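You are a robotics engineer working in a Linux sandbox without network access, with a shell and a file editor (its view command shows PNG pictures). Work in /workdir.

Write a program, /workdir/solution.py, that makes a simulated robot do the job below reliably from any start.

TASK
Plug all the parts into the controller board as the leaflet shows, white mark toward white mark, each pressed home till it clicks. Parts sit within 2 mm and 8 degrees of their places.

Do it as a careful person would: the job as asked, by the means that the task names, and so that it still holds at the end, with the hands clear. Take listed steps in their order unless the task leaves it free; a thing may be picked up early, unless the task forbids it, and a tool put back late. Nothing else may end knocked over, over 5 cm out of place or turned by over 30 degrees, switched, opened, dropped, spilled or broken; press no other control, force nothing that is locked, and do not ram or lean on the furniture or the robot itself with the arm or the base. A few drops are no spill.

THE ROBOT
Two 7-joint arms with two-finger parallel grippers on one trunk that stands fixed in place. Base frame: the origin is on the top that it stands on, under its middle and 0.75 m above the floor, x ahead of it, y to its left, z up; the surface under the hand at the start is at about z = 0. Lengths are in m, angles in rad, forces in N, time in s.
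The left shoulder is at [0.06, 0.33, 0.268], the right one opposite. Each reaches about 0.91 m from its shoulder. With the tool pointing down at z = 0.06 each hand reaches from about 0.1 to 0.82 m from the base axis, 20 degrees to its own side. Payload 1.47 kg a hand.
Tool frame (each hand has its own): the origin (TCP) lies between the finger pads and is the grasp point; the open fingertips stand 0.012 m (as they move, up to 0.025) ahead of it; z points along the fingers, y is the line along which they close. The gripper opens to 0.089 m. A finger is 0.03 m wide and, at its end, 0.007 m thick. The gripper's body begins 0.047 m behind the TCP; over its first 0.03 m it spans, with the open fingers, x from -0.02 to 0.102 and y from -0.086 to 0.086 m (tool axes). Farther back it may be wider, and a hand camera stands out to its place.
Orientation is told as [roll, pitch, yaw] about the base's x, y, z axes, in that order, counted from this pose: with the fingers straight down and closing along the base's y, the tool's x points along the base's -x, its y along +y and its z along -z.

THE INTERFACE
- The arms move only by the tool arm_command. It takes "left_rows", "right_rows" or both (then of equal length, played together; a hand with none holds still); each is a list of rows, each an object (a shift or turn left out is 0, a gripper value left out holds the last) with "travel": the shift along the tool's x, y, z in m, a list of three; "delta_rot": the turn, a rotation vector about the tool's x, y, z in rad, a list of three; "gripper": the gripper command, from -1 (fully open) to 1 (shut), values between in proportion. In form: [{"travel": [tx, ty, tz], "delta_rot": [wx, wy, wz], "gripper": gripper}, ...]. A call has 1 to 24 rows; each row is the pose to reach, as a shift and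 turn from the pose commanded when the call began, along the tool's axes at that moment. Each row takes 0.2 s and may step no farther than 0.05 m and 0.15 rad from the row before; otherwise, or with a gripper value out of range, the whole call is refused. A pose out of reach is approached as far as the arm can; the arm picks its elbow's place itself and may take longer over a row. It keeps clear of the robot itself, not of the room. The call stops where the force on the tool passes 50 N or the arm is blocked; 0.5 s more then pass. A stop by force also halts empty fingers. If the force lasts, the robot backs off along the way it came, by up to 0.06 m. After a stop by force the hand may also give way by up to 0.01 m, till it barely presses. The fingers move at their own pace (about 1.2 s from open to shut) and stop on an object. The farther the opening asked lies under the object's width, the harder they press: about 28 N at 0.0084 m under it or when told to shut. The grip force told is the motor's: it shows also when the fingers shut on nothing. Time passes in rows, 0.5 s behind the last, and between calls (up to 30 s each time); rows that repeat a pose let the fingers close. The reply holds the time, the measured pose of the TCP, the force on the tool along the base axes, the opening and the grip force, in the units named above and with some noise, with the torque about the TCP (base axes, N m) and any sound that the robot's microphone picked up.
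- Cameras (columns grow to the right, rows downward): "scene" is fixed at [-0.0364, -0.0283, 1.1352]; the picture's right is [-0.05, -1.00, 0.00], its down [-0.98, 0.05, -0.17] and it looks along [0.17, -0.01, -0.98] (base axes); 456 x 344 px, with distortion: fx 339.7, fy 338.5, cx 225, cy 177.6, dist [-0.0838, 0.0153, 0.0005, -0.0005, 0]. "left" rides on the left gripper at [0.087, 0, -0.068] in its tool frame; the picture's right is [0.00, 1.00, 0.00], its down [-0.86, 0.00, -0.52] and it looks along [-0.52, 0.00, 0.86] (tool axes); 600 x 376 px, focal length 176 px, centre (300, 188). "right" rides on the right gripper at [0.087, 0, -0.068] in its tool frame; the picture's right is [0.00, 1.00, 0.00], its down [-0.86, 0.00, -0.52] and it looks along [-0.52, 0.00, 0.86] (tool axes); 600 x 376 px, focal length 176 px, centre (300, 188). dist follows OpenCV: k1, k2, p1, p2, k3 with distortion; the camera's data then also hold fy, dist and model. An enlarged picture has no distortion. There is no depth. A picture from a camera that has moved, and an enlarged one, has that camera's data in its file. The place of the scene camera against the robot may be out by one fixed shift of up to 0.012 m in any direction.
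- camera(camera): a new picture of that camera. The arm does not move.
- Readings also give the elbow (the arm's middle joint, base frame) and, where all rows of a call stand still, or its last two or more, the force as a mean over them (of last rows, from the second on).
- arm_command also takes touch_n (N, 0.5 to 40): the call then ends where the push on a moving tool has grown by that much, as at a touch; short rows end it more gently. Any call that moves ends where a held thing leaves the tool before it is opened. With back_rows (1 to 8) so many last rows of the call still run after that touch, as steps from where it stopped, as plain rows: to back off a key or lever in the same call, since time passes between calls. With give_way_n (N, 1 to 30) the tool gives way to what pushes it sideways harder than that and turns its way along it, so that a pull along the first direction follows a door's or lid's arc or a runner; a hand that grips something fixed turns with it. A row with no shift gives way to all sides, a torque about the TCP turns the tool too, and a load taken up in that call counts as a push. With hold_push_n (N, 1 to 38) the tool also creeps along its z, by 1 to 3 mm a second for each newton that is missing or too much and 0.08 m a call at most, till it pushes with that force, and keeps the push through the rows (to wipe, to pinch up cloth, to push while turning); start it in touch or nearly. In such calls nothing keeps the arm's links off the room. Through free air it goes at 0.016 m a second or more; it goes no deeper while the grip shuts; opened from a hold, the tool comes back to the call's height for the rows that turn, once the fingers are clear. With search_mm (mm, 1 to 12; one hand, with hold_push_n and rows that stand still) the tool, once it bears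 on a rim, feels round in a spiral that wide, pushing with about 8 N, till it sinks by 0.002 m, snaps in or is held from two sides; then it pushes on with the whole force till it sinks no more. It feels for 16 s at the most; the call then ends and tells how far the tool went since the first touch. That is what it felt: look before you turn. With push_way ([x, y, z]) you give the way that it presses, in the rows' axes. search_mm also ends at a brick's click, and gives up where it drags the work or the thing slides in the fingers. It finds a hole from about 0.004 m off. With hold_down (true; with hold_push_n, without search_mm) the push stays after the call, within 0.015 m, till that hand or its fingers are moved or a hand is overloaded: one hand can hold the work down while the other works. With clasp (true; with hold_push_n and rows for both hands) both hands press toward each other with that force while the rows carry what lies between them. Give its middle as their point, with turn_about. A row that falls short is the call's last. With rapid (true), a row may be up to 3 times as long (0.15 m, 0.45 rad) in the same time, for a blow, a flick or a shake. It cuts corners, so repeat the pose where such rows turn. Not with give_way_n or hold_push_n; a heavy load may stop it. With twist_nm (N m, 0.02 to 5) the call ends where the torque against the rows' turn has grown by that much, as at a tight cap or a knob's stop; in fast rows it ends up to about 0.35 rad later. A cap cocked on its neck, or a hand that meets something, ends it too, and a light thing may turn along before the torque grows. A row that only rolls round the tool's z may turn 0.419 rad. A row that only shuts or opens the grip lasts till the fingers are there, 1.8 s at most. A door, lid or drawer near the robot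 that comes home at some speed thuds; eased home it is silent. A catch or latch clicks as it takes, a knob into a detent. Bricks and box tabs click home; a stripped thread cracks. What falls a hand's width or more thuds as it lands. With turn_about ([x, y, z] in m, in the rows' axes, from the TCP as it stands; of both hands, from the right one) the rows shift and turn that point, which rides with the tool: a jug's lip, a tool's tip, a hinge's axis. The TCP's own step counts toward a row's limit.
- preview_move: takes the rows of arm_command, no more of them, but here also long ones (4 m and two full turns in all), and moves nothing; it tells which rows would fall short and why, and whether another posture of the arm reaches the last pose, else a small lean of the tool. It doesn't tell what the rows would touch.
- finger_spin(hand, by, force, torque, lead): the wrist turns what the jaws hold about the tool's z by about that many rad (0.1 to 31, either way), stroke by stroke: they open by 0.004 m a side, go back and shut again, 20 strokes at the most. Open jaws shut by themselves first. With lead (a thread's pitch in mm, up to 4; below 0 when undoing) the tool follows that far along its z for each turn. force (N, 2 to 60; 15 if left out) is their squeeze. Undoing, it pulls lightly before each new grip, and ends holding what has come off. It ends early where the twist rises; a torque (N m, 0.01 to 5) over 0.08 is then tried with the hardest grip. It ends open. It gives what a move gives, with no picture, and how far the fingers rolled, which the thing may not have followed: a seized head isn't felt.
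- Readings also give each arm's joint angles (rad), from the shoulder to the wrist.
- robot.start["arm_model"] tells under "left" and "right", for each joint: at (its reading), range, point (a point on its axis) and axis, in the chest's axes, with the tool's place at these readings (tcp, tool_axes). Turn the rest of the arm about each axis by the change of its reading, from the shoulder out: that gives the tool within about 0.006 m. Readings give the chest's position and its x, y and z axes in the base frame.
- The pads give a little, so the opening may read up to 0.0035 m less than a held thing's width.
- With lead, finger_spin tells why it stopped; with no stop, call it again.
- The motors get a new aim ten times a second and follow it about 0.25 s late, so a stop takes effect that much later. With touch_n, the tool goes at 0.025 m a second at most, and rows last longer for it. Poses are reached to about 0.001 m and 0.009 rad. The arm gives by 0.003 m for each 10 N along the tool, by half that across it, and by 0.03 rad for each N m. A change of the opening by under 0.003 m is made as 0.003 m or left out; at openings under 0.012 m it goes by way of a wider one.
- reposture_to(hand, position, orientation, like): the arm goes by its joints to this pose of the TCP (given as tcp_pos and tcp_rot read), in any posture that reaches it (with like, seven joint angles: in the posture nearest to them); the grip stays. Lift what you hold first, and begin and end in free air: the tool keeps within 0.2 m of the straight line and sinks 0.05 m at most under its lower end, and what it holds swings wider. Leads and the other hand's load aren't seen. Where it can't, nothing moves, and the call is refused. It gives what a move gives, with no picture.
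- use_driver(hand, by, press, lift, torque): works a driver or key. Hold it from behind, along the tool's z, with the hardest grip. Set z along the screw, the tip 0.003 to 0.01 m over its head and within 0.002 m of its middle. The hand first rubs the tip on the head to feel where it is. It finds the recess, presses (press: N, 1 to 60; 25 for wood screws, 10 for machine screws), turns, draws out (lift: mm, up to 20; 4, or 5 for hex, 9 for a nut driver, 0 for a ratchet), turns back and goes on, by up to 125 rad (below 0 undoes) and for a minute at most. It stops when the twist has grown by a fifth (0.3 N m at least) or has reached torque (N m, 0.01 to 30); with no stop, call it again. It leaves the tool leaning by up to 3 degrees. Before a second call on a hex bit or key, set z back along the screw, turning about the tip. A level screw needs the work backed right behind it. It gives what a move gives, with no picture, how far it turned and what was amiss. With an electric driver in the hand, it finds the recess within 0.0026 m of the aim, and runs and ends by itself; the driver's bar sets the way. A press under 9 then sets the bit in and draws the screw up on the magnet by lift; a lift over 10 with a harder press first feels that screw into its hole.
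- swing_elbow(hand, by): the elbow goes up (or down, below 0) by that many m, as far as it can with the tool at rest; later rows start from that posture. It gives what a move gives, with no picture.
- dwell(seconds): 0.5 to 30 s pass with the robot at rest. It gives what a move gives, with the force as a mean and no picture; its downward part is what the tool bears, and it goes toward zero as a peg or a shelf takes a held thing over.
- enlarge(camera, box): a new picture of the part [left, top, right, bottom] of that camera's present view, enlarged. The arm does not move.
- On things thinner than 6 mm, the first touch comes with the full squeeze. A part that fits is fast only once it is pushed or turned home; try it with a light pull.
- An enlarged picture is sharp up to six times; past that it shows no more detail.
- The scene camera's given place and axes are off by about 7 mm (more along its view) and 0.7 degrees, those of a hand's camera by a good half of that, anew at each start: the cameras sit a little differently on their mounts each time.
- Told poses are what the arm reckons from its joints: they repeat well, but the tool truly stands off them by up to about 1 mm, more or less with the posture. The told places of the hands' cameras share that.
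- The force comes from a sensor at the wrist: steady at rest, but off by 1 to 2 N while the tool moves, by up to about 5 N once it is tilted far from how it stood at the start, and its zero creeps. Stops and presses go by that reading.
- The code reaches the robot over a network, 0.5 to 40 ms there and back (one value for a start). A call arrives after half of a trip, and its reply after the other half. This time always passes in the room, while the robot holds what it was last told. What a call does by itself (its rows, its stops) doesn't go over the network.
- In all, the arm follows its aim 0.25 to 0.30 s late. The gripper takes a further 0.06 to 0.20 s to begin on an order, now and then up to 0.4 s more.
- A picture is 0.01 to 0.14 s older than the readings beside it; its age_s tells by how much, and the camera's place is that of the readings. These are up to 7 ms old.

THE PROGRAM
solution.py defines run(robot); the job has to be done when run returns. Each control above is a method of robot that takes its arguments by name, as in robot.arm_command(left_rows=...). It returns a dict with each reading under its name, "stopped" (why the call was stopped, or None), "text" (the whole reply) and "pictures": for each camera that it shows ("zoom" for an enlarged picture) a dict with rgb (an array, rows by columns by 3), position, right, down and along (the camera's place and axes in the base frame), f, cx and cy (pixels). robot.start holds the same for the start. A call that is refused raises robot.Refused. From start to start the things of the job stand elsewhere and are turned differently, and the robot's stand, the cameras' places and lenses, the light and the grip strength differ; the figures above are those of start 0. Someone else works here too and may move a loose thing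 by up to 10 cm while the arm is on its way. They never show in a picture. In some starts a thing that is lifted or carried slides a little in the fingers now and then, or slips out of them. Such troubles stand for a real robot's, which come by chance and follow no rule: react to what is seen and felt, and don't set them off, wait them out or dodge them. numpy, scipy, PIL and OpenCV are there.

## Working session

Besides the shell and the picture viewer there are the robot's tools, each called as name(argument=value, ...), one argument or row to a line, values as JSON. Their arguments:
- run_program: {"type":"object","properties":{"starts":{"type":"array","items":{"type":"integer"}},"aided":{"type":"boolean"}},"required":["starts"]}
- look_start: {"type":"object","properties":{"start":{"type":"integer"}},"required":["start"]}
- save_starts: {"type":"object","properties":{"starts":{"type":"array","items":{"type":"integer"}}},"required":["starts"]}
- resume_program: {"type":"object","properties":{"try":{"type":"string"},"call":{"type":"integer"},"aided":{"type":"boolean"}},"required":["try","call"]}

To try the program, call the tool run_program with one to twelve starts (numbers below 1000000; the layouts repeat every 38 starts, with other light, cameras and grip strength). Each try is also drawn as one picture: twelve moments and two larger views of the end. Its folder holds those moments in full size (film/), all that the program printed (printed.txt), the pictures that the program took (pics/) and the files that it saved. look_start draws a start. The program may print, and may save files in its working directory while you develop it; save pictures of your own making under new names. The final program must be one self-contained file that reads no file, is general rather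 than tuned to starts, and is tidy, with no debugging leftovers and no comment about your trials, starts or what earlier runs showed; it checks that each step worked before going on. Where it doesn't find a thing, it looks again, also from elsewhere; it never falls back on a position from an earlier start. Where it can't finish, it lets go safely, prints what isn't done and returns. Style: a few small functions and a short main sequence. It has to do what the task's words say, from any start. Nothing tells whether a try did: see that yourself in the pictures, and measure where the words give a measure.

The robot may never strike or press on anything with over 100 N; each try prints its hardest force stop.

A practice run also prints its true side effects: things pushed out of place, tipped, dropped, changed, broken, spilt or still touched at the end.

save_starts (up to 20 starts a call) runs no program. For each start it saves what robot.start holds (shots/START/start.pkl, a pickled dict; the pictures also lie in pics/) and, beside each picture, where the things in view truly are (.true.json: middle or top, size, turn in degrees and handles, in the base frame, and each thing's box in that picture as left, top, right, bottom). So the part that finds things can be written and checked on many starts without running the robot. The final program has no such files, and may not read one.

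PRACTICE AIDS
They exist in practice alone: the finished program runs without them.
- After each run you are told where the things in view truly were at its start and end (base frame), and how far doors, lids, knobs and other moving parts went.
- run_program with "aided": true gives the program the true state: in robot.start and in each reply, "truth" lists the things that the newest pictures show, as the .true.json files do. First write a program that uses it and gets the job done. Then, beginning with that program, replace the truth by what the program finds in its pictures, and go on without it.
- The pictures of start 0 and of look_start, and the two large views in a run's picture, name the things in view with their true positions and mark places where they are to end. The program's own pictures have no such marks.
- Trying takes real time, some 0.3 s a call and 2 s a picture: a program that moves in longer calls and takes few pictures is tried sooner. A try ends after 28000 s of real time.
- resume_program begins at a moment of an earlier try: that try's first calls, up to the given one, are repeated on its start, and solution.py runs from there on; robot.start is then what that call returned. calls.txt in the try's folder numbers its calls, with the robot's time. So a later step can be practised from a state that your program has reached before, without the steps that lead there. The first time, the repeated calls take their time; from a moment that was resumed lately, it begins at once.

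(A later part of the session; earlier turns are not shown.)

```bash
cd /workdir && ls && wc -l src/*.py && cat src/a_head.py src/b_kin.py src/c_parts.py
```

```text
dev
lg.sh
mk.sh
pics
runs
shots
solution.py
src
st.py
start0
tl.py
   67 src/a_head.py
   47 src/b_kin.py
  137 src/c_parts.py
  125 src/d_view.py
  392 src/e_find.py
  252 src/f_plan.py
  225 src/g_arm.py
  239 src/h_job.py
 1484 total
"""Plug the loose parts into the controller board, in the leaflet's order, mark toward mark.

The hand cameras are calibrated on the board's white marks and map the table. Each part is found by
matching its shape to the pictures, stood up if it lies, and pressed into its socket till it clicks.
Poses are 4 x 4 matrices in the base frame; lengths are in metres unless a table says mm.
"""
from collections import Counter, namedtuple
from contextlib import suppress
from functools import cached_property
from itertools import cycle, pairwise, product

import cv2
import numpy as np
from scipy.optimize import least_squares, linear_sum_assignment, minimize
from scipy.sparse.csgraph import dijkstra
from scipy.spatial.transform import Rotation

MM = 0.001
UP = np.array([0, 0, 1.0])


# ---------------------------------------------------------------- geometry

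def turn(axis, angle):
    """Rotation matrices about one coordinate axis."""
    angle = np.asarray(angle, float)
    matrix = np.zeros(angle.shape + (3, 3))
    i, j = (axis + 1) % 3, (axis + 2) % 3
    matrix[..., axis, axis] = 1
    matrix[..., i, i] = matrix[..., j, j] = np.cos(angle)
    matrix[..., j, i] = np.sin(angle)
    matrix[..., i, j] = -np.sin(angle)
    return matrix


def pose(position=(0, 0, 0), rotation=np.eye(3)):
    matrix = np.eye(4)
    matrix[:3, :3], matrix[:3, 3] = rotation, position
    return matrix


def apply(frame, points):
    return np.asarray(points) @ frame[:3, :3].T + frame[:3, 3]


def raised(frame, height):
    return pose((0, 0, height)) @ frame


def rotvec(rotation):
    return Rotation.from_matrix(rotation).as_rotvec()


def close(first, second, distance, angle):
    """Whether two poses differ by less than a distance and an angle."""
    return (np.linalg.norm(first[:3, 3] - second[:3, 3]) < distance
            and (first[:3, :3] * second[:3, :3]).sum() > 1 + 2 * np.cos(angle))


def wrap(angle):
    return (angle + np.pi) % (2 * np.pi) - np.pi


def grid(*axes):
    return np.stack(np.meshgrid(*axes, indexing='ij'), -1)


# ---------------------------------------------------------------- the arms' build

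SIDES = {'left': 1, 'right': -1}
SHOULDER = {side: np.array([0.06, 0.33 * sign, 0.268]) for side, sign in SIDES.items()}
JOINT_SIGN = {'left': np.array([-1, 1, -1, 1, -1, 1, -1]), 'right': np.ones(7)}
UPPER_ARM, FOREARM, HAND = np.array([[0.0525, 0, 0.293], [-0.0775, 0, 0.3425], [-0.076, 0, 0.2468]])
JOINT_LOW = np.array([-3.054, -2.024, -3.054, -0.05, -3.054, -1.658, -3.054])
JOINT_HIGH = np.array([3.054, 2.059, 3.054, 3.159, 3.054, 3.106, 3.054])
DOWN = np.diag([-1.0, 1.0, -1.0])
CAMERA = np.array([0.087, 0, -0.068])


def forward(side, joints):
    """Elbow, wrist, TCP and tool axes at these joint angles."""
    q = np.moveaxis(joints * JOINT_SIGN[side], -1, 0)
    upper = turn(2, q[0]) @ turn(1, q[1]) @ turn(2, q[2])
    fore = upper @ turn(1, q[3])
    hand = fore @ turn(2, q[4]) @ turn(1, q[5])
    elbow = SHOULDER[side] + upper @ UPPER_ARM
    wrist = elbow + fore @ FOREARM
    return elbow, wrist, wrist + hand @ HAND, hand @ turn(2, q[6] + np.pi)


def inverse(side, tool):
    """The postures that reach a tool pose, sampled over the last joint."""
    q7, branch = grid(np.linspace(-3, 3, 121), [1, -1]).reshape(-1, 2).T
    hand = tool[:3, :3] @ turn(2, np.pi - q7)
    reach = tool[:3, 3] - hand @ HAND - SHOULDER[side]
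    a, b = np.linalg.norm(UPPER_ARM), np.linalg.norm(FOREARM)
    with np.errstate(invalid='ignore'):
        q4 = np.arccos(UPPER_ARM @ FOREARM / a / b) + np.arccos(((reach ** 2).sum(1) - a * a - b * b) / (2 * a * b))
        x, y, z = np.einsum('nji,nj->in', hand, reach)
        q6 = branch * np.arccos((turn(1, -q4) @ UPPER_ARM + FOREARM)[:, 2] / np.hypot(x, z)) - np.arctan2(x, z)
        q5 = np.pi - np.arctan2(y, x * np.cos(q6) + z * np.sin(q6))
        upper = hand @ turn(1, -q6) @ turn(2, -q5) @ turn(1, -q4)
        q = np.stack([np.arctan2(upper[:, 1, 2], upper[:, 0, 2]), np.arccos(upper[:, 2, 2]),
                      np.arctan2(upper[:, 2, 1], -upper[:, 2, 0]), q4, q5, q6, q7], 1)
        q = wrap(np.vstack([q, q * [1, -1, 1, 1, 1, 1, 1] + [np.pi, 0, np.pi, 0, 0, 0, 0]])) * JOINT_SIGN[side]
        return q[((q > JOINT_LOW + 0.06) & (q < JOINT_HIGH - 0.06)).all(1)]


def viewpoint(camera, yaw, pitch):
    """The tool pose that puts the hand's camera at a point."""
    rotation = turn(2, yaw) @ turn(1, pitch) @ DOWN
    return pose(camera - rotation @ CAMERA, rotation)


# ---------------------------------------------------------------- the parts' shapes (mm)
# A part's frame has its origin under the middle of its foot, z up, and the white mark toward -x.

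HUES = {'blue': 220, 'green': 135, 'red': 1, 'yellow': 52, 'brown': 20, 'orange': 29, 'purple': 264, 'screen': 70}
COLOURS = ['floor', *HUES, 'black', 'metal', 'mark', 'hole']
Face = namedtuple('Face', 'colour corners normal')


def box(colour, depth, width, low, high, x=0, y=0):
    """The faces of a box; one of no depth or height is a patch on another's face."""
    corners = MM * grid([x - depth / 2, x + depth / 2], [y - width / 2, y + width / 2], [low, high])
    sides = [(2, 1)] if low == high else [(0, int(x > 0))] if depth == 0 else product(range(3), (0, 1))
    return [Face(colour, corners.take(end, axis).reshape(4, 3)[[0, 1, 3, 2]], (2 * end - 1) * np.eye(3)[axis])
            for axis, end in sides]


def drum(colour, diameter, low, high):
    """The mantle, which has no one normal, and the ends of a cylinder; one of no height is a round patch."""
    ring = turn(2, np.arange(24) * np.pi / 12)[:, :, 0] * diameter / 2
    foot, top = MM * (ring + (0, 0, low)), MM * (ring + (0, 0, high))
    faces = [Face(colour, np.vstack([foot, top]), np.zeros(3)), Face(colour, foot, -UP), Face(colour, top, UP)]
    return faces[2:] if low == high else faces


def shell(low, high, step):
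    """Points all over the faces of a box."""
    points = grid(*(np.linspace(a, b, int((b - a) / step) + 2) for a, b in zip(low, high)))
    return points[(np.isclose(points, low) | np.isclose(points, high)).any(3)]


def skin(solid, round):
    """Points all over a solid."""
    corners = np.vstack([face.corners for face in solid])
    if round:
        return np.linspace(corners[:24], corners[24:48], 24).reshape(-1, 3)
    return shell(corners.min(0), corners.max(0), 1.5 * MM)


class Kind:
    """A kind of part: its telling colour, its solids as lists of faces and how many turns of it look alike.

    Its socket's rim and, once it is seated, its foot lie so many mm over the board; the socket is wider by a wall.
    """

    def __init__(self, name, colour, solids, turns=1, round=False, rim=8, foot=4, wall=2.5):
        self.name, self.colour, self.turns, self.round = name, colour, turns, round
        self.rim, self.foot, self.wall = rim * MM, foot * MM, wall * MM
        self.faces = [face for solid in solids for face in solid]
        self.corners = np.vstack([face.corners for face in self.faces])
        self.ends = np.cumsum([0] + [len(face.corners) for face in self.faces])
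        self.normals = np.array([face.normal for face in self.faces])
        self.levels = np.array([solid[0].corners[:, 2].mean() for solid in solids for _ in solid])
        self.colours = np.array([0] + [COLOURS.index(face.colour) for face in self.faces])
        self.tints = {face.colour for face in self.faces}
        self.size = np.ptp(self.corners, axis=0)
        self.middle, self.area = self.size * UP / 2, (self.size / MM).prod() ** (2 / 3)
        self.spot = np.vstack([face.corners for face in self.faces if face.colour == colour]).mean(0)
        self.skin = np.vstack([skin(solid, round) for solid in solids])
        sides = [0] if round else np.arange(4 // turns) * np.pi / 2
        self.rests = [np.eye(3), *(self.settle(turn(2, side)) for side in sides), turn(1, np.pi)]

    def settle(self, roll):
        """How the part lies on one of its sides."""
        leans = turn(1, np.radians(np.arange(-115, -65, 0.5))) @ roll
        return leans[np.argmax(((self.corners - self.middle) @ leans[:, 2].T).min(0))]

    def resting(self, rotation, x, y, floor):
        """The pose in which the part, turned so, has its middle over a point and rests on a level."""
        shift = -rotation @ self.middle
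        return pose((x + shift[0], y + shift[1], floor - (self.corners @ rotation[2]).min()), rotation)

    def alike(self, first, second):
        """Whether two poses are turned so much the same that they call for the same handling."""
        across, upright = first[:3, 0] @ second[:3, 0], first[2, 2] > 0.7
        if first[:3, 2] @ second[:3, 2] < 0.9:
            return False
        if upright and self.turns == 1:
            return across > 0.9
        return self.round or abs(across) > 0.9


def plug(ways):
    width = 0.8 + 7.6 * ways
    body = box('green', 15, width, 8, 23.7) + box('mark', 4, 11, 23.7, 23.7, -5.3)
    for y in 7.5 * (np.arange(ways) - (ways - 1) / 2):
        body += box('hole', 0, 4.4, 11.8, 16.6, 7.5, y) + box('metal', 4, 4, 23.7, 23.7, 1.5, y)
    return Kind(f'{ways}-way plug', 'green', [box('green', 12, width - 1.3, 0, 8), body])


def fuse(colour):
    blades = [box('metal', 2, 8, 0, 9, y=y) for y in (-8.5, 8.5)]
    solids = [*blades, box(colour, 8, 27.5, 9, 28), box(colour, 10, 29.5, 28, 31)]
    return Kind(f'{colour} fuse', colour, solids, turns=2, rim=11)


PLUGS, FUSES = [plug(ways) for ways in (2, 3, 4)], [fuse('yellow'), fuse('red')]
RELAY = Kind('relay', 'blue', [
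    box('black', 27, 21, 0, 7),
    box('blue', 28, 22, 7, 33.5) + box('mark', 4.4, 13, 33.5, 33.5, -10.7) + box('mark', 3, 14.5, 33.5, 33.5, 4.4)])
CAPACITOR = Kind('capacitor', 'brown', [
    drum('brown', 21.8, 0, 35) + drum('metal', 17, 35, 35) + box('mark', 5, 6.5, 35, 35, -8.3)
    + box('mark', 0, 6, 2, 34, -10.9)], round=True)
DRIVER = Kind('motor driver', 'red', [
    box('black', 21, 15.5, 0, 8), box('red', 23, 17, 8, 10) + box('mark', 4, 12, 10, 10, -9),
    box('red', 16, 15, 10, 22.6, 1.8)])
BUZZER = Kind('buzzer', 'black', [drum('black', 24.7, 0, 19) + drum('mark', 5, 19, 19)], turns=12, round=True)
PROCESSOR = Kind('processor', 'purple', [
    box('black', 24, 50, 0, 9), box('purple', 27, 53, 9, 11) + box('mark', 4.5, 14.5, 11, 11, -11),
    box('metal', 18, 22, 11, 14, y=7.5), box('metal', 8, 8, 11, 14.5, y=-22.5)])
KNOB = Kind('knob', 'orange', [drum('orange', 20.7, 0, 18) + box('mark', 9, 3, 18, 18, -5.6)],
            round=True, rim=19, foot=9, wall=-2)
DISPLAY = Kind('display', 'screen', [
    box('black', 27, 54, 0, 8),
    box('blue', 31, 57.5, 8, 17.7) + box('screen', 19, 50, 17.7, 17.7, 3) + box('mark', 4, 14, 17.7, 17.7, -12)])


class Socket(namedtuple('Socket', 'kind x y')):
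    """The kind of part that a socket takes and its place in the board's frame (mm)."""

    def seat(self, board):
        return board @ pose((self.x * MM, self.y * MM, self.kind.foot))

    def corners(self, board):
        outline = self.kind.corners * (*(1 + 2 * self.kind.wall / self.kind.size[:2]), 0) + (self.x * MM, self.y * MM, 0)
        return apply(board, np.vstack([outline, outline + self.kind.rim * UP]))

    def tints(self):
        return {self.kind.colour} if self.kind in PLUGS + FUSES else set()


# In the leaflet's order.
SOCKETS = [Socket(kind, x, y) for kind, x, row in (
    (PLUGS[0], 82, [110]), (PLUGS[1], 82, [60]), (PLUGS[2], 82, [5]), (FUSES[0], 82, [-58]), (FUSES[1], 82, [-112]),
    (RELAY, 25.7, [110, 60, 10]), (CAPACITOR, 27.6, [-55, -110]), (DRIVER, -27.1, [110, 60]), (BUZZER, -27.1, [-110]),
    (PROCESSOR, -27.1, [-22]), (KNOB, -75.8, [-25, -95]), (DISPLAY, -77.8, [80])) for y in row]
```

```bash
cd /workdir && cat src/d_view.py
```

```text
# ---------------------------------------------------------------- pictures and the board

class View:
    """A hand camera's picture; the camera's told place is corrected by the arm's calibration."""

    def __init__(self, arm, picture, rgb):
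        self.arm, self.rgb, self.focal, self.opening = arm, rgb, picture['f'], arm.width
        self.centre = np.array([picture['cx'], picture['cy']]) - 0.5
        axes = Rotation.from_matrix(np.array([picture[name] for name in ('right', 'down', 'along')]).T)
        self.told = pose(picture['position'], axes.as_matrix())

    def camera(self):
        return self.told @ self.arm.mount

    def project(self, points):
        seen = apply(np.linalg.inv(self.camera()), points)
        return seen[..., :2] / np.maximum(seen[..., 2:], 0.01) * self.focal + self.centre

    def hit(self, pixels, height):
        """Where the rays of these pixels meet a level plane."""
        camera = self.camera()
        rays = (pixels - self.centre) / self.focal @ camera[:3, :2].T + camera[:3, 2]
        return camera[:3, 3] + rays * (height - camera[2, 3]) / np.minimum(rays[..., 2:], -0.01)

    def sample(self, points):
        """The colours seen at a sheet of points; black outside the picture and behind the gripper."""
        pixels = self.project(points).astype(np.float32)
        rgb = cv2.remap(cv2.GaussianBlur(self.rgb, (0, 0), 0.7), pixels, None, cv2.INTER_LINEAR)
        aside, down = np.abs(pixels[..., 0] - self.centre[0]) / self.focal, (pixels[..., 1] - self.centre[1]) / self.focal
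        rgb[(down > 0.72) | (down > 0.08 + self.opening / 2) & (aside > 3 * self.opening) & (aside < 3 * self.opening + 0.12 + down)] = 0
        return rgb


MARKS = MM * np.array([(x, y, 0) for x, row in (
    (70.1, (110, 60, 5)), (6.2, (110, 60, 10)), (10.4, (-55, -110)), (-43.7, (110, 60)), (-45.3, (-22,)),
    (-97.4, (80,)), (-90.8, (-25, -95))) for y in row])
SCREWS = list(product((-0.089, 0.089), (-0.134, 0.134)))
BOARD_SIZE, BOARD_TOP = np.array([0.22, 0.31]), 0.017


def find_marks(view, slack):
    """The pixels at the middles of white patches that measure 10 x 4 mm, give or take a share."""
    scale = view.focal / (view.camera()[2, 3] - BOARD_TOP)
    kernel = np.ones((int(0.006 * scale) * 2 + 1,) * 2, np.uint8)
    bright = cv2.morphologyEx(cv2.GaussianBlur(view.rgb, (0, 0), 0.7).min(2), cv2.MORPH_TOPHAT, kernel)
    peak = cv2.dilate(bright, np.ones((int(0.0012 * scale) * 2 + 3,) * 2, np.uint8))
    _, labels, stats, _ = cv2.connectedComponentsWithStats(((bright > peak // 2) & (peak > 35)).astype(np.uint8))
    found = []
    for label, (left, top, width, height, area) in enumerate(stats):
        if area > 16 and max(width, height) < 0.025 * scale:
            pixels = np.argwhere(labels[top:top + height, left:left + width] == label)[:, ::-1] + (left, top)
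            points = view.hit(pixels, BOARD_TOP)
            short, long = np.sqrt(12 * np.abs(np.linalg.eigvalsh(np.cov(points[:, :2].T))))
            if abs(short / 0.0046 - 1) < 0.12 + slack and abs(long / 0.0104 - 1) < slack:
                found.append(view.project(points.mean(0)))
    return np.array(found).reshape(-1, 2)


def match_marks(view, pixels, board):
    """Pair the found pixels with those of the board's marks that their sockets don't hide."""
    gaps = np.linalg.norm(view.hit(pixels, board[2, 3])[:, None] - apply(board, MARKS), axis=2)
    camera = apply(np.linalg.inv(board), view.camera()[:3, 3])
    found, marks = np.nonzero((gaps < 0.004) & (camera[0] < MARKS[:, 0] + 0.15 * camera[2]))
    return view, pixels[found], MARKS[marks]


def find_board(view, pixels):
    """The board's pose that puts the most of its marks on found ones, or None."""
    seen, marks = view.hit(pixels, BOARD_TOP)[:, :2] @ [1, 1j], MARKS[:, :2] @ [1, 1j]
    a, b, c, d = np.indices((len(seen),) * 2 + (len(marks),) * 2).reshape(4, -1)
    spin = (seen[a] - seen[b]) / (marks[c] - marks[d] + 1e-9)
    likely = (c < d) & (np.abs(marks[c] - marks[d]) > 0.07) & (np.abs(np.abs(spin) - 1) < 0.12)
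    spin, middle = spin[likely], (seen[a] - spin * marks[c])[likely]
    counts = [np.clip(1 - (np.abs(seen[:, None] - m - s * marks).min(0) / 0.003) ** 2, 0, 1).sum()
              for s, m in zip(spin, middle)]
    if max(counts, default=0) < 5.2:
        return None
    spin, middle, camera = spin[np.argmax(counts)], middle[np.argmax(counts)], view.camera()[:3, 3]
    return pose(camera + ((middle.real, middle.imag, BOARD_TOP) - camera) / abs(spin), turn(2, np.angle(spin)))


def nudged(frame, change):
    """A pose changed by (x, y, yaw)."""
    return pose(frame[:3, 3] + (*change[:2], 0), turn(2, change[2]) @ frame[:3, :3])


def mark_errors(matches, board):
    return np.concatenate([(view.hit(pixels, board[2, 3]) - apply(board, marks))[:, :2].ravel()
                           for view, pixels, marks in matches]) / (0.2 * MM)


def calibrate(arm, views, board):
    """Fit the camera's mount and the board's pose to the marks in several views; give that pose, or None."""
    def errors(values):
        arm.mount = pose(values[:3], Rotation.from_rotvec(values[3:6]).as_matrix())
        return np.r_[mark_errors(matches, nudged(board, values[6:])), values[:3] / 0.008, values[3:6] / 0.015]

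    values = np.zeros(9)
    for slack in (0.2, 0.1):
        sightings = [(view, find_marks(view, slack)) for view in views]
        matches = [match_marks(view, pixels, seen) for view, pixels in sightings
                   if (seen := find_board(view, pixels)) is not None]
        if len(matches) < 3:
            return None
        values = least_squares(errors, values, loss='soft_l1', x_scale=0.001).x
        errors(values)
    return nudged(board, values[6:])


def sight_board(view, board, point):
    """The board's pose corrected by the marks in a view, most by those near a point; None if they are too few."""
    def errors(values):
        return np.r_[weights * mark_errors([matched], nudged(board, values)), values[2] / 0.01]

    pixels = find_marks(view, 0.15)
    if (seen := find_board(view, pixels)) is not None:
        board = raised(seen, BOARD_TOP - seen[2, 3])
    matched = match_marks(view, pixels, board)
    distances = np.linalg.norm(apply(board, matched[2]) - point, axis=1)
    if len(distances) < 2 and not (distances < 0.03).any():
        return None
    weights = np.repeat(1 / np.hypot(1, distances / 0.05), 2)
    return nudged(board, least_squares(errors, np.zeros(3), loss='soft_l1', x_scale=0.001).x)
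```

```bash
cd /workdir && cat src/e_find.py
```

```text
# ---------------------------------------------------------------- telling colours

def ramp(value, zero, one):
    return np.clip((value - zero) / (one - zero), 0, 1)


def disc(radius):
    return cv2.getStructuringElement(cv2.MORPH_ELLIPSE, (2 * radius + 1,) * 2)


def white_balance(view, board):
    """The camera's colour cast, taken from the grey tray on both sides of the board."""
    spots = grid(np.r_[-0.1:0.1:0.004], np.r_[-0.35:-0.17:0.004, 0.17:0.35:0.004], [-0.012])[:, :, 0]
    rgb = view.sample(apply(board, spots))
    grey = np.median(rgb[rgb.any(2)], axis=0)
    return grey / grey.mean()


def surround(values, grain):
    """The median of values from 0 to 1.7 over a hand's width round each point of a flat picture."""
    coarse = cv2.resize(np.uint8(150 * values), None, fx=grain / 0.005, fy=grain / 0.005, interpolation=cv2.INTER_AREA)
    return cv2.resize(cv2.medianBlur(coarse, 25), values.shape[::-1]) / np.float32(150)


def read_colours(rgb, grain):
    """How much each point of a flat picture looks like each colour, like the tray and like the table (0 to 1)."""
    hue, saturation, value = cv2.split(cv2.cvtColor(rgb, cv2.COLOR_RGB2HSV))
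    tinted, shown = ramp(saturation, 0.07, 0.15), value > 0
    as_tray = np.where(shown, value * (1 + 0.38 * tinted), np.median(value[shown]) if shown.any() else 0.5)
    light, chroma = np.maximum(surround(as_tray, grain), 0.15), np.sqrt(np.ptp(rgb ** 2.2, axis=2))
    bright, glaring = value / light, np.clip(0.95 / light, 1.06, 1.25)
    vivid = ramp(saturation, 0.1, 0.2) * ramp(saturation * bright, 0.04, 0.09)
    looks = {name: vivid * ramp(np.abs((hue - own + 180) % 360 - 180), 19, 9) for name, own in HUES.items()}
    looks['green'] *= np.maximum(ramp(saturation * bright, 0.25, 0.36), ramp(saturation, 0.4, 0.52))
    looks['green'] *= ramp(chroma / (surround(chroma, grain) + 0.01), 1.05, 1.3)
    looks['white'] = ramp(saturation, 0.18, 0.08) * ramp(bright, (1 + glaring) / 2, glaring)
    looks['black'] = ramp(bright, 0.85, 0.55) * ramp(saturation * bright, 0.09, 0.04)
    looks['tray'] = (1 - tinted) * ramp(bright, 0.55, 0.85) * (1 - looks['white'])
    looks['table'] = tinted * ramp(np.abs(hue - 142), 40, 25) * ramp(bright, 0.2, 0.35) * (1 - looks['green'])
    for name, channel, operation in ('mark', rgb.min(2), cv2.MORPH_TOPHAT), ('hole', value, cv2.MORPH_BLACKHAT):
        looks[name] = ramp(cv2.morphologyEx(channel / light, operation, disc(int(0.0045 / grain))), 0.05, 0.25)
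    looks['mark'] = np.maximum(looks['mark'], 0.35 * looks['white'])
    return {name: share * shown for name, share in looks.items()} | {'shown': shown}


def colour_scores(looks):
    """What a point adds to a match if the part shows this or that of COLOURS there."""
    white, black, tray, table = (looks[name] for name in ('white', 'black', 'tray', 'table'))
    coloured, plain = np.max([looks[name] for name in HUES], axis=0), 0.3 * white - 0.7 * (tray + table)
    return np.stack([0 * white, *(1.4 * looks[name] - 0.4 * coloured + plain for name in HUES),
                     black - 0.6 * coloured - 0.7 * table - 0.35 * tray,
                     0.7 * white + 0.2 * black - 0.6 * coloured - 0.7 * table - 0.1 * tray,
                     *(coloured + plain + 2.6 * looks[name] - 0.8 for name in ('mark', 'hole'))]).astype(np.float32)


def edge_scores(rgb, grain):
    """What an outline adds to a match where it passes between two rows, and between two columns."""
    smooth = np.sqrt(cv2.GaussianBlur(rgb, (0, 0), max(0.3 * MM / grain, 0.6)))
    steps = np.array([np.abs(np.roll(smooth, -1, axis) - smooth).max(2) for axis in (0, 1)]) * MM / grain
    shown = cv2.erode(np.uint8(rgb.any(2)), disc(3))
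    return (steps / (np.hypot(*steps) + 0.05) - 0.2) * shown * 4 * MM / grain


# ---------------------------------------------------------------- matching shapes to pictures

def sheet(corner, shape, grain):
    """A level grid of points, rows along x and columns along y."""
    return corner + grain * grid(np.arange(shape[0]), np.arange(shape[1]), [0])[:, :, 0]


class Patch:
    """What one view shows round a point, laid flat at that point's height and freed of its colour cast.

    Known things are given by their corners and tints; within their outlines only other tints count as seen.
    """

    def __init__(self, view, point, grain, known=(), size=(0.112, 0.112)):
        self.eye, self.grain, self.corner = view.camera()[:3, 3], grain, point - np.r_[size, 0] / 2
        self.shape = np.rint(np.divide(size, grain)).astype(int)
        self.weight = (grain / MM) ** 2 * (self.eye[2] - point[2]) / np.linalg.norm(self.eye - point)
        self.rgb = np.float32(view.sample(sheet(self.corner, self.shape, grain)) / view.arm.cast / 255)
        looks, self.novel = read_colours(self.rgb, grain), np.ones(self.shape, np.float32)
        for corners, tints in known:
            canvas, window, outline = self.canvas(corners)
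            covered = cv2.dilate(cv2.fillConvexPoly(canvas, cv2.convexHull(outline), 1, shift=4), disc(int(MM / grain)))
            own, other = (np.max([looks[name][window] * (name in names) for name in HUES], axis=0)
                          for names in (tints, HUES.keys() - tints))
            self.novel[window] *= np.maximum(1 - covered, other - own)
        self.looks = {name: share * self.novel for name, share in looks.items()}

    @cached_property
    def scores(self):
        return colour_scores(self.looks), edge_scores(self.rgb, self.grain) * self.novel

    def canvas(self, points):
        """A blank canvas round where some points show, its window in the patch, and the points on it in 1/16 cells."""
        rays = points - self.eye
        flat = (self.eye + rays * (self.corner[2] - self.eye[2]) / rays[:, 2:] - self.corner)[:, :2] / self.grain
        low, high = np.clip([flat.min(0) - 3, flat.max(0) + 4], [[0], [1]], [self.shape - 1, self.shape]).astype(int)
        return np.zeros(high - low, np.uint8), tuple(map(slice, low, high)), np.int32((flat - low)[:, ::-1] * 16)

    def draw(self, kind, placed):
        """The number of the face that the part, so placed, shows at each point of a window, and that window."""
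        canvas, window, corners = self.canvas(apply(placed, kind.corners))
        eye = (self.eye - placed[:3, 3]) @ placed[:3, :3]
        facing = ((eye - kind.corners[kind.ends[:-1]]) * kind.normals).sum(1) >= 0
        for face in np.argsort(-np.abs(kind.levels - eye[2]), kind='stable'):
            if facing[face]:
                outline = cv2.convexHull(corners[kind.ends[face]:kind.ends[face + 1]])
                cv2.fillConvexPoly(canvas, outline, int(face) + 1, shift=4)
        return canvas, (slice(None), *window)

    def score(self, kind, placed, edges=True):
        """What speaks for the part being so placed, less what speaks against it, in square mm."""
        canvas, window = self.draw(kind, placed)
        areas, (across, along) = (scores[window] for scores in self.scores)
        total = np.take_along_axis(areas, kind.colours[canvas][None], 0).sum()
        if edges:
            total += across[:-1][canvas[1:] != canvas[:-1]].sum() + along[:, :-1][canvas[:, 1:] != canvas[:, :-1]].sum()
        return self.weight * total - 30 * (placed[2, 2] < -0.7)

    def belief(self, kind, placed):
        """How well the part, so placed, matches and stands out from what is round it; 1 or more if it is plainly there."""
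        inside, (canvas, window) = np.zeros(self.shape, np.uint8), self.draw(kind, placed)
        inside[window[1:]] = canvas
        ring = cv2.dilate(inside, disc(int(0.006 / self.grain))) * (cv2.dilate(inside, disc(int(0.002 / self.grain))) == 0) > 0
        clutter = np.max([self.looks[name][ring] for name in HUES if name != 'green'], axis=0).sum()
        return self.score(kind, placed) / kind.area - 2 * clutter / (self.looks['shown'][ring].sum() + 1)


def refine(kind, patches, start, step, uneven=False, edges=True):
    """The best matching pose near a start, and its score; on uneven ground the part may also rise and lean."""
    middle = apply(start, kind.middle)

    def moved(values):
        x, y, yaw, z, *lean = np.r_[values, np.zeros(3)][:6] * MM
        return (pose(middle + (x, y, z), Rotation.from_rotvec(50 * np.r_[lean, yaw]).as_matrix()) @ pose(-middle) @ start)

    def cost(values):
        return 0.6 * (values[3:] ** 2).sum() - np.mean([patch.score(kind, moved(values), edges) for patch in patches])

    count = 6 if uneven else 3
    found = minimize(cost, np.zeros(count), method='Nelder-Mead', options={
        'initial_simplex': np.vstack([np.zeros(count), step * np.eye(count)]), 'xatol': step / 10, 'fatol': 10})
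    return -found.fun, moved(found.x)


def match(kind, patches, spot, floor):
    """The ways in which a part may rest with its telling colour over a spot: (score, pose), best first."""
    def spun(rest, over, count):
        rotations = turn(2, np.arange(count) * 2 * np.pi / count) @ rest
        return [kind.resting(rotation, *(over - rotation @ (kind.spot - kind.middle))[:2], floor) for rotation in rotations]

    def best_turns(rest, over):
        scores = [(sum(patch.score(kind, guess, False) for patch in patches), guess) for guess in spun(rest, over, 24)]
        return [guess for _, guess in distinct(kind, scores)]

    rough = []
    for rest in kind.rests:
        _, centred = refine(kind, patches, best_turns(rest, spot)[0], 4, edges=False)
        rough += [refine(kind, patches, guess, 2, edges=False) for guess in best_turns(rest, apply(centred, kind.spot))[:3]]
    fine = distinct(kind, [refine(kind, patches, placed, 1.5) for _, placed in sorted(rough, key=lambda entry: -entry[0])[:6]])
    return distinct(kind, fine + [refine(kind, patches, guess, 2) for (_, placed), count in zip(fine, (4, 2))
                                  for guess in spun(placed[:3, :3], apply(placed, kind.spot), count)[1:]])


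def distinct(kind, matches):
    kept = []
    for score, placed in sorted(matches, key=lambda entry: -entry[0]):
        if not any(kind.alike(placed, other) for _, other in kept):
            kept.append((score, placed))
    return kept


# ---------------------------------------------------------------- the map of the table

CORNER, CELLS = np.array([-0.15, -1.0, 0]), (1000, 2000)
TRAY_SIZE, TRAY_FLOOR, TRAY_RIM = np.array([0.277, 0.84]), 0.005, 0.009
HOLDERS = [(0, -0.2155), (-0.0845, -0.3645)]
ROBOT_FEET = [((0.06, 0.33), 0.075, 0.34), ((0.06, -0.33), 0.075, 0.34), ((-0.03, 0), 0.07, 1.0), ((0.03, 0), 0.055, 0.11)]


def cells(points):
    """The map's row and column under each point."""
    index = np.clip(np.rint((points[..., :2] - CORNER[:2]) / MM).astype(int), 0, np.subtract(CELLS, 1))
    return index[..., 0], index[..., 1]


def stamp(heights, points, height):
    """Raise the map to a height within the outline of some points."""
    outline = cv2.convexHull(np.c_[cells(points)[::-1]].astype(np.int32))
    left, top, width, depth = cv2.boundingRect(outline)
    window = heights[top:top + depth, left:left + width]
    np.maximum(window, cv2.fillConvexPoly(np.zeros_like(window), outline - (left, top), height), out=window)


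def rectangle(frame, size, middle=(0, 0)):
    return apply(frame, np.c_[middle + np.array([(1, 1), (1, -1), (-1, -1), (-1, 1)]) * size / 2, np.zeros(4)])


def find_tray(table, board):
    """The pose at which the tray's outline has the table's colour just outside it and not just inside."""
    def outline(size):
        corners = rectangle(np.eye(4), size)
        return np.linspace(corners, np.roll(corners, 1, axis=0), 60).reshape(-1, 3)

    def contrast(frame):
        return table[cells(apply(frame, outer))].mean() - table[cells(apply(frame, inner))].mean()

    outer, inner, tray = outline(TRAY_SIZE + 0.006), outline(TRAY_SIZE - 0.006), board
    for step, count in ((0.004, 6), (0.001, 3)):
        steps = step * np.arange(-count, count + 1)
        tray = max((nudged(tray, (x, y, 2 * yaw)) for x, y, yaw in product(steps, repeat=3)), key=contrast)
    return tray


def overview(view, height, known=()):
    """The colours that a view shows at each second cell of the map."""
    return Patch(view, CORNER + (*np.multiply(CELLS, MM / 2), height), 2 * MM, known, np.multiply(CELLS, MM)).looks


def map_ground(views, board):
    """The heights of the tray and the robot's feet, those of what stands about, and where table or tray lie open."""
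    table = np.float32([cv2.resize(cv2.blur(overview(view, 0.004)['table'], (3, 3)), CELLS[::-1]) for view in views])
    tray = find_tray(table.mean(0), board)
    ground = np.zeros(CELLS, np.float32)
    stamp(ground, rectangle(tray, TRAY_SIZE + 0.002), TRAY_RIM)
    level = cv2.morphologyEx(np.uint8(table.max(0) > 0.6), cv2.MORPH_OPEN, disc(4)) | (ground > 0)
    labels = cv2.connectedComponents(level)[1]
    level = cv2.morphologyEx(np.uint8(labels == labels[cells(tray[:3, 3])]), cv2.MORPH_CLOSE, disc(28))
    ground[cv2.erode(np.uint8(ground > 0), np.ones((15, 15), np.uint8)) > 0] = TRAY_FLOOR
    for holder in HOLDERS:
        stamp(ground, rectangle(tray, (0.013, 0.037), holder), 0.017)
    for middle, radius, height in ROBOT_FEET:
        stamp(ground, middle + radius * turn(2, np.arange(24) * np.pi / 12)[:, :2, 0], height)
    # What else stands on the table is taken for a steep slope that goes on rising away from the robot.
    standing = cv2.fillConvexPoly(np.zeros_like(level), cv2.convexHull(cv2.findNonZero(level)), 1) > level
    standing = cv2.morphologyEx(np.uint8(standing), cv2.MORPH_OPEN, disc(12))
    depth = cv2.distanceTransform(standing, cv2.DIST_L2, 3)
    far = cells(tray[:3, 3])[0]
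    depth[far:] = np.maximum.accumulate(standing[far:]).cumsum(0)
    slopes = np.float32(np.minimum(2 * MM * depth + 0.01 * (depth > 0), 0.28))
    return ground, slopes, (level > 0) & (np.maximum(ground, slopes) < 0.02)


def colour_spots(views, colours, allowed, height, known):
    """The middles of the blobs of some colours, where no view shows bare ground; steep views count most."""
    points = sheet(CORNER + height * UP, np.array(CELLS) // 2, 2 * MM)
    shares, total, bare = dict.fromkeys(colours, 0), 1e-6, 0
    for view in views:
        looks, rays = overview(view, height, known), view.camera()[:3, 3] - points
        weight = (rays[..., 2] / np.linalg.norm(rays, axis=2)) ** 4
        shares = {colour: share + weight * looks[colour] for colour, share in shares.items()}
        total += weight * np.maximum(looks['shown'], 0.2)
        bare = np.maximum(bare, cv2.erode(looks['table'] + looks['tray'], disc(1)))
    for colour, share in shares.items():
        blobs = cv2.GaussianBlur(share / total * (1 - 0.7 * bare), (0, 0), 3)
        peaks = np.argwhere((blobs == cv2.dilate(blobs, disc(9))) & (blobs > 0.1) & allowed[::2, ::2])
        for peak in sorted(peaks, key=lambda peak: -blobs[tuple(peak)])[:10]:
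            near = tuple(np.clip(peak + grid(*[np.arange(-12, 13)] * 2).reshape(-1, 2), 0, np.subtract(blobs.shape, 1)).T)
            yield colour, np.average(points[near], 0, np.maximum(blobs[near] - blobs[tuple(peak)] / 2, 0))


def nearest_patches(views, spot, known):
    """The patches round a spot of the three nearest views that show it."""
    clear = [view for view in views if view.sample(sheet(spot - (0.01, 0.01, 0), (2, 2), 0.02)).any(2).all()]
    clear.sort(key=lambda view: np.linalg.norm(view.camera()[:3, 3] - spot))
    return [Patch(view, spot, 0.7 * MM, known) for view in clear[:3]]


class Part:
    """A part as last seen, with the close views of it; its margin tells how much better that pose matched than others."""

    def __init__(self, kind, placed, margin=0):
        self.kind, self.pose, self.margin, self.patches = kind, placed, margin, []

    def middle(self):
        return apply(self.pose, self.kind.middle)

    def corners(self):
        return apply(self.pose, self.kind.corners)

    def near(self, other):
        return np.linalg.norm((self.middle() - other.middle())[:2]) < 0.024


def share_out(sightings, kinds):
    """One part for each of the listed kinds, so chosen among (score, part) that they match best in all."""
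    sites = {}
    for score, part in sorted(sightings, key=lambda entry: -entry[0]):
        site = sites.setdefault(next((first for first in sites if part.near(first)), part), {})
        site.setdefault(part.kind, (score, part))
    table = [[site.get(kind, (0, None)) for kind in kinds] for site in sites.values()]
    scores = np.reshape([[score for score, _ in row] for row in table], (len(table), len(kinds)))
    return [table[i][j][1] for i, j in zip(*linear_sum_assignment(-scores)) if scores[i, j]]


class Bench:
    """The map of what stands on the table, with the board and the parts as last seen."""

    def __init__(self, ground, slopes, level, board, seated):
        self.ground, self.slopes, self.level, self.seated, self.loose = ground, slopes, level, seated, []
        self.place(board)

    def place(self, board):
        self.board, self.fixed = board, self.ground.copy()
        stamp(self.fixed, rectangle(board, BOARD_SIZE), BOARD_TOP)
        for socket in SOCKETS:
            stamp(self.fixed, socket.corners(board), BOARD_TOP + socket.kind.rim)

    def plugged(self):
        return [Part(socket.kind, socket.seat(self.board)) for socket in self.seated]

    def missing(self):
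        needed = Counter(socket.kind for socket in SOCKETS if socket not in self.seated)
        return needed - Counter(part.kind for part in self.loose)

    def known(self, loose=()):
        """The corners and tints of the board's screws and sockets, of the parts in them and of these loose ones."""
        return ([(rectangle(self.board, 0.024, screw), {'yellow', 'orange'}) for screw in SCREWS]
                + [(socket.corners(self.board), socket.tints()) for socket in SOCKETS]
                + [(part.corners(), part.kind.tints) for part in [*self.plugged(), *loose]])

    def heights(self, without=None):
        heights = np.maximum(self.fixed, self.slopes)
        for part in self.loose + self.plugged():
            if part is not without:
                stamp(heights, part.corners(), part.corners()[:, 2].max())
        return heights

    def ground_under(self, kind, placed, margin):
        """The heights under a part and a margin round it."""
        spots = kind.middle + (kind.size / 2 + margin) * grid(*[np.linspace(-1, 1, 15)] * 3).reshape(-1, 3)
        return self.fixed[cells(apply(placed, spots))]

    def uneven(self, part):
        """Whether a part may be leaning on something."""
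        heights = self.ground_under(part.kind, part.pose, MM)
        in_holder = part.kind in FUSES and part.pose[2, 2] > 0.9
        return not in_holder and (np.ptp(heights) > MM or heights.max() > BOARD_TOP + MM)

    def identify(self, kind, patches, spot):
        """The part of this kind that the patches show best near a spot."""
        floor = min(np.percentile(self.ground_under(kind, pose(spot), 0.008 * (kind in FUSES)), 30), 0.023)
        matches = match(kind, patches, spot, floor)
        if len(patches) > 1 and self.uneven(Part(kind, matches[0][1])):
            matches = distinct(kind, matches + [refine(kind, patches, placed, 2, True) for _, placed in matches[:4]])
        return Part(kind, matches[0][1], matches[0][0] - max((score for score, _ in matches[1:]), default=0))

    def sightings(self, views, allowed, height, also):
        """The missing parts that two or more views show and none denies, as (score, part).

        They are sought at about a height, by their telling colours and also by some others that they may have.
        """
        tells, known = {kind: {kind.colour} | kind.tints & also for kind in self.missing()}, self.known(self.loose)
        for colour, spot in colour_spots(views, set().union(*tells.values()), allowed, height, known):
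            patches = nearest_patches(views, spot, known)
            for kind in tells if len(patches) > 1 else []:
                if colour in tells[kind]:
                    part = self.identify(kind, patches, spot)
                    beliefs = [patch.belief(kind, part.pose) for patch in patches]
                    if np.mean(beliefs) > 0.4 and min(beliefs) > -0.2:
                        yield np.mean(beliefs) * kind.area, part

    def seek(self, views):
        """Add the missing parts that the views show: in the open, else on the board, else at the foot of other things."""
        on_board = self.fixed > self.ground
        ahead = cv2.dilate(np.uint8(self.level), np.ones((161, 1), np.uint8)) > 0
        about = (ahead | (self.slopes > 0)) & (self.slopes < 0.1) & (self.ground < 0.02)
        for allowed, height, also in ((self.level & ~on_board, 0.012, set()), (on_board, 0.033, {'black'}),
                                      (about & ~on_board, 0.012, {'black'})):
            if kinds := list(self.missing().elements()):
                self.loose += share_out(self.sightings(views, allowed, height, also), kinds)
        footprints = np.zeros(CELLS, np.uint8)
        for part in self.loose:
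            stamp(footprints, part.corners(), 1)
        self.slopes = np.minimum(self.slopes, 2 * MM * np.maximum(cv2.distanceTransform(1 - footprints, cv2.DIST_L2, 3) - 10, 0))

    def inspect(self, part, view):
        """Fit a part anew with one more close view; tell whether that view shows it."""
        spot = apply(part.pose, part.kind.spot)
        part.patches = [Patch(view, spot, 0.4 * MM, self.known()), *part.patches[:3]]
        seen = self.identify(part.kind, part.patches, spot)
        part.pose, part.margin = refine(part.kind, part.patches[:1], seen.pose, 1)[1], seen.margin
        return np.mean([patch.belief(part.kind, part.pose) for patch in part.patches[:2]]) > 0.4

    def doubtful(self, part):
        """Whether a part needs another close view, from elsewhere."""
        unsure_of_mark = part.kind.turns == 1 and part.pose[2, 2] > 0.7 and part.margin < 100
        return len(part.patches) < (3 if part.margin < 25 else 2 if unsure_of_mark or self.uneven(part) else 1)
```

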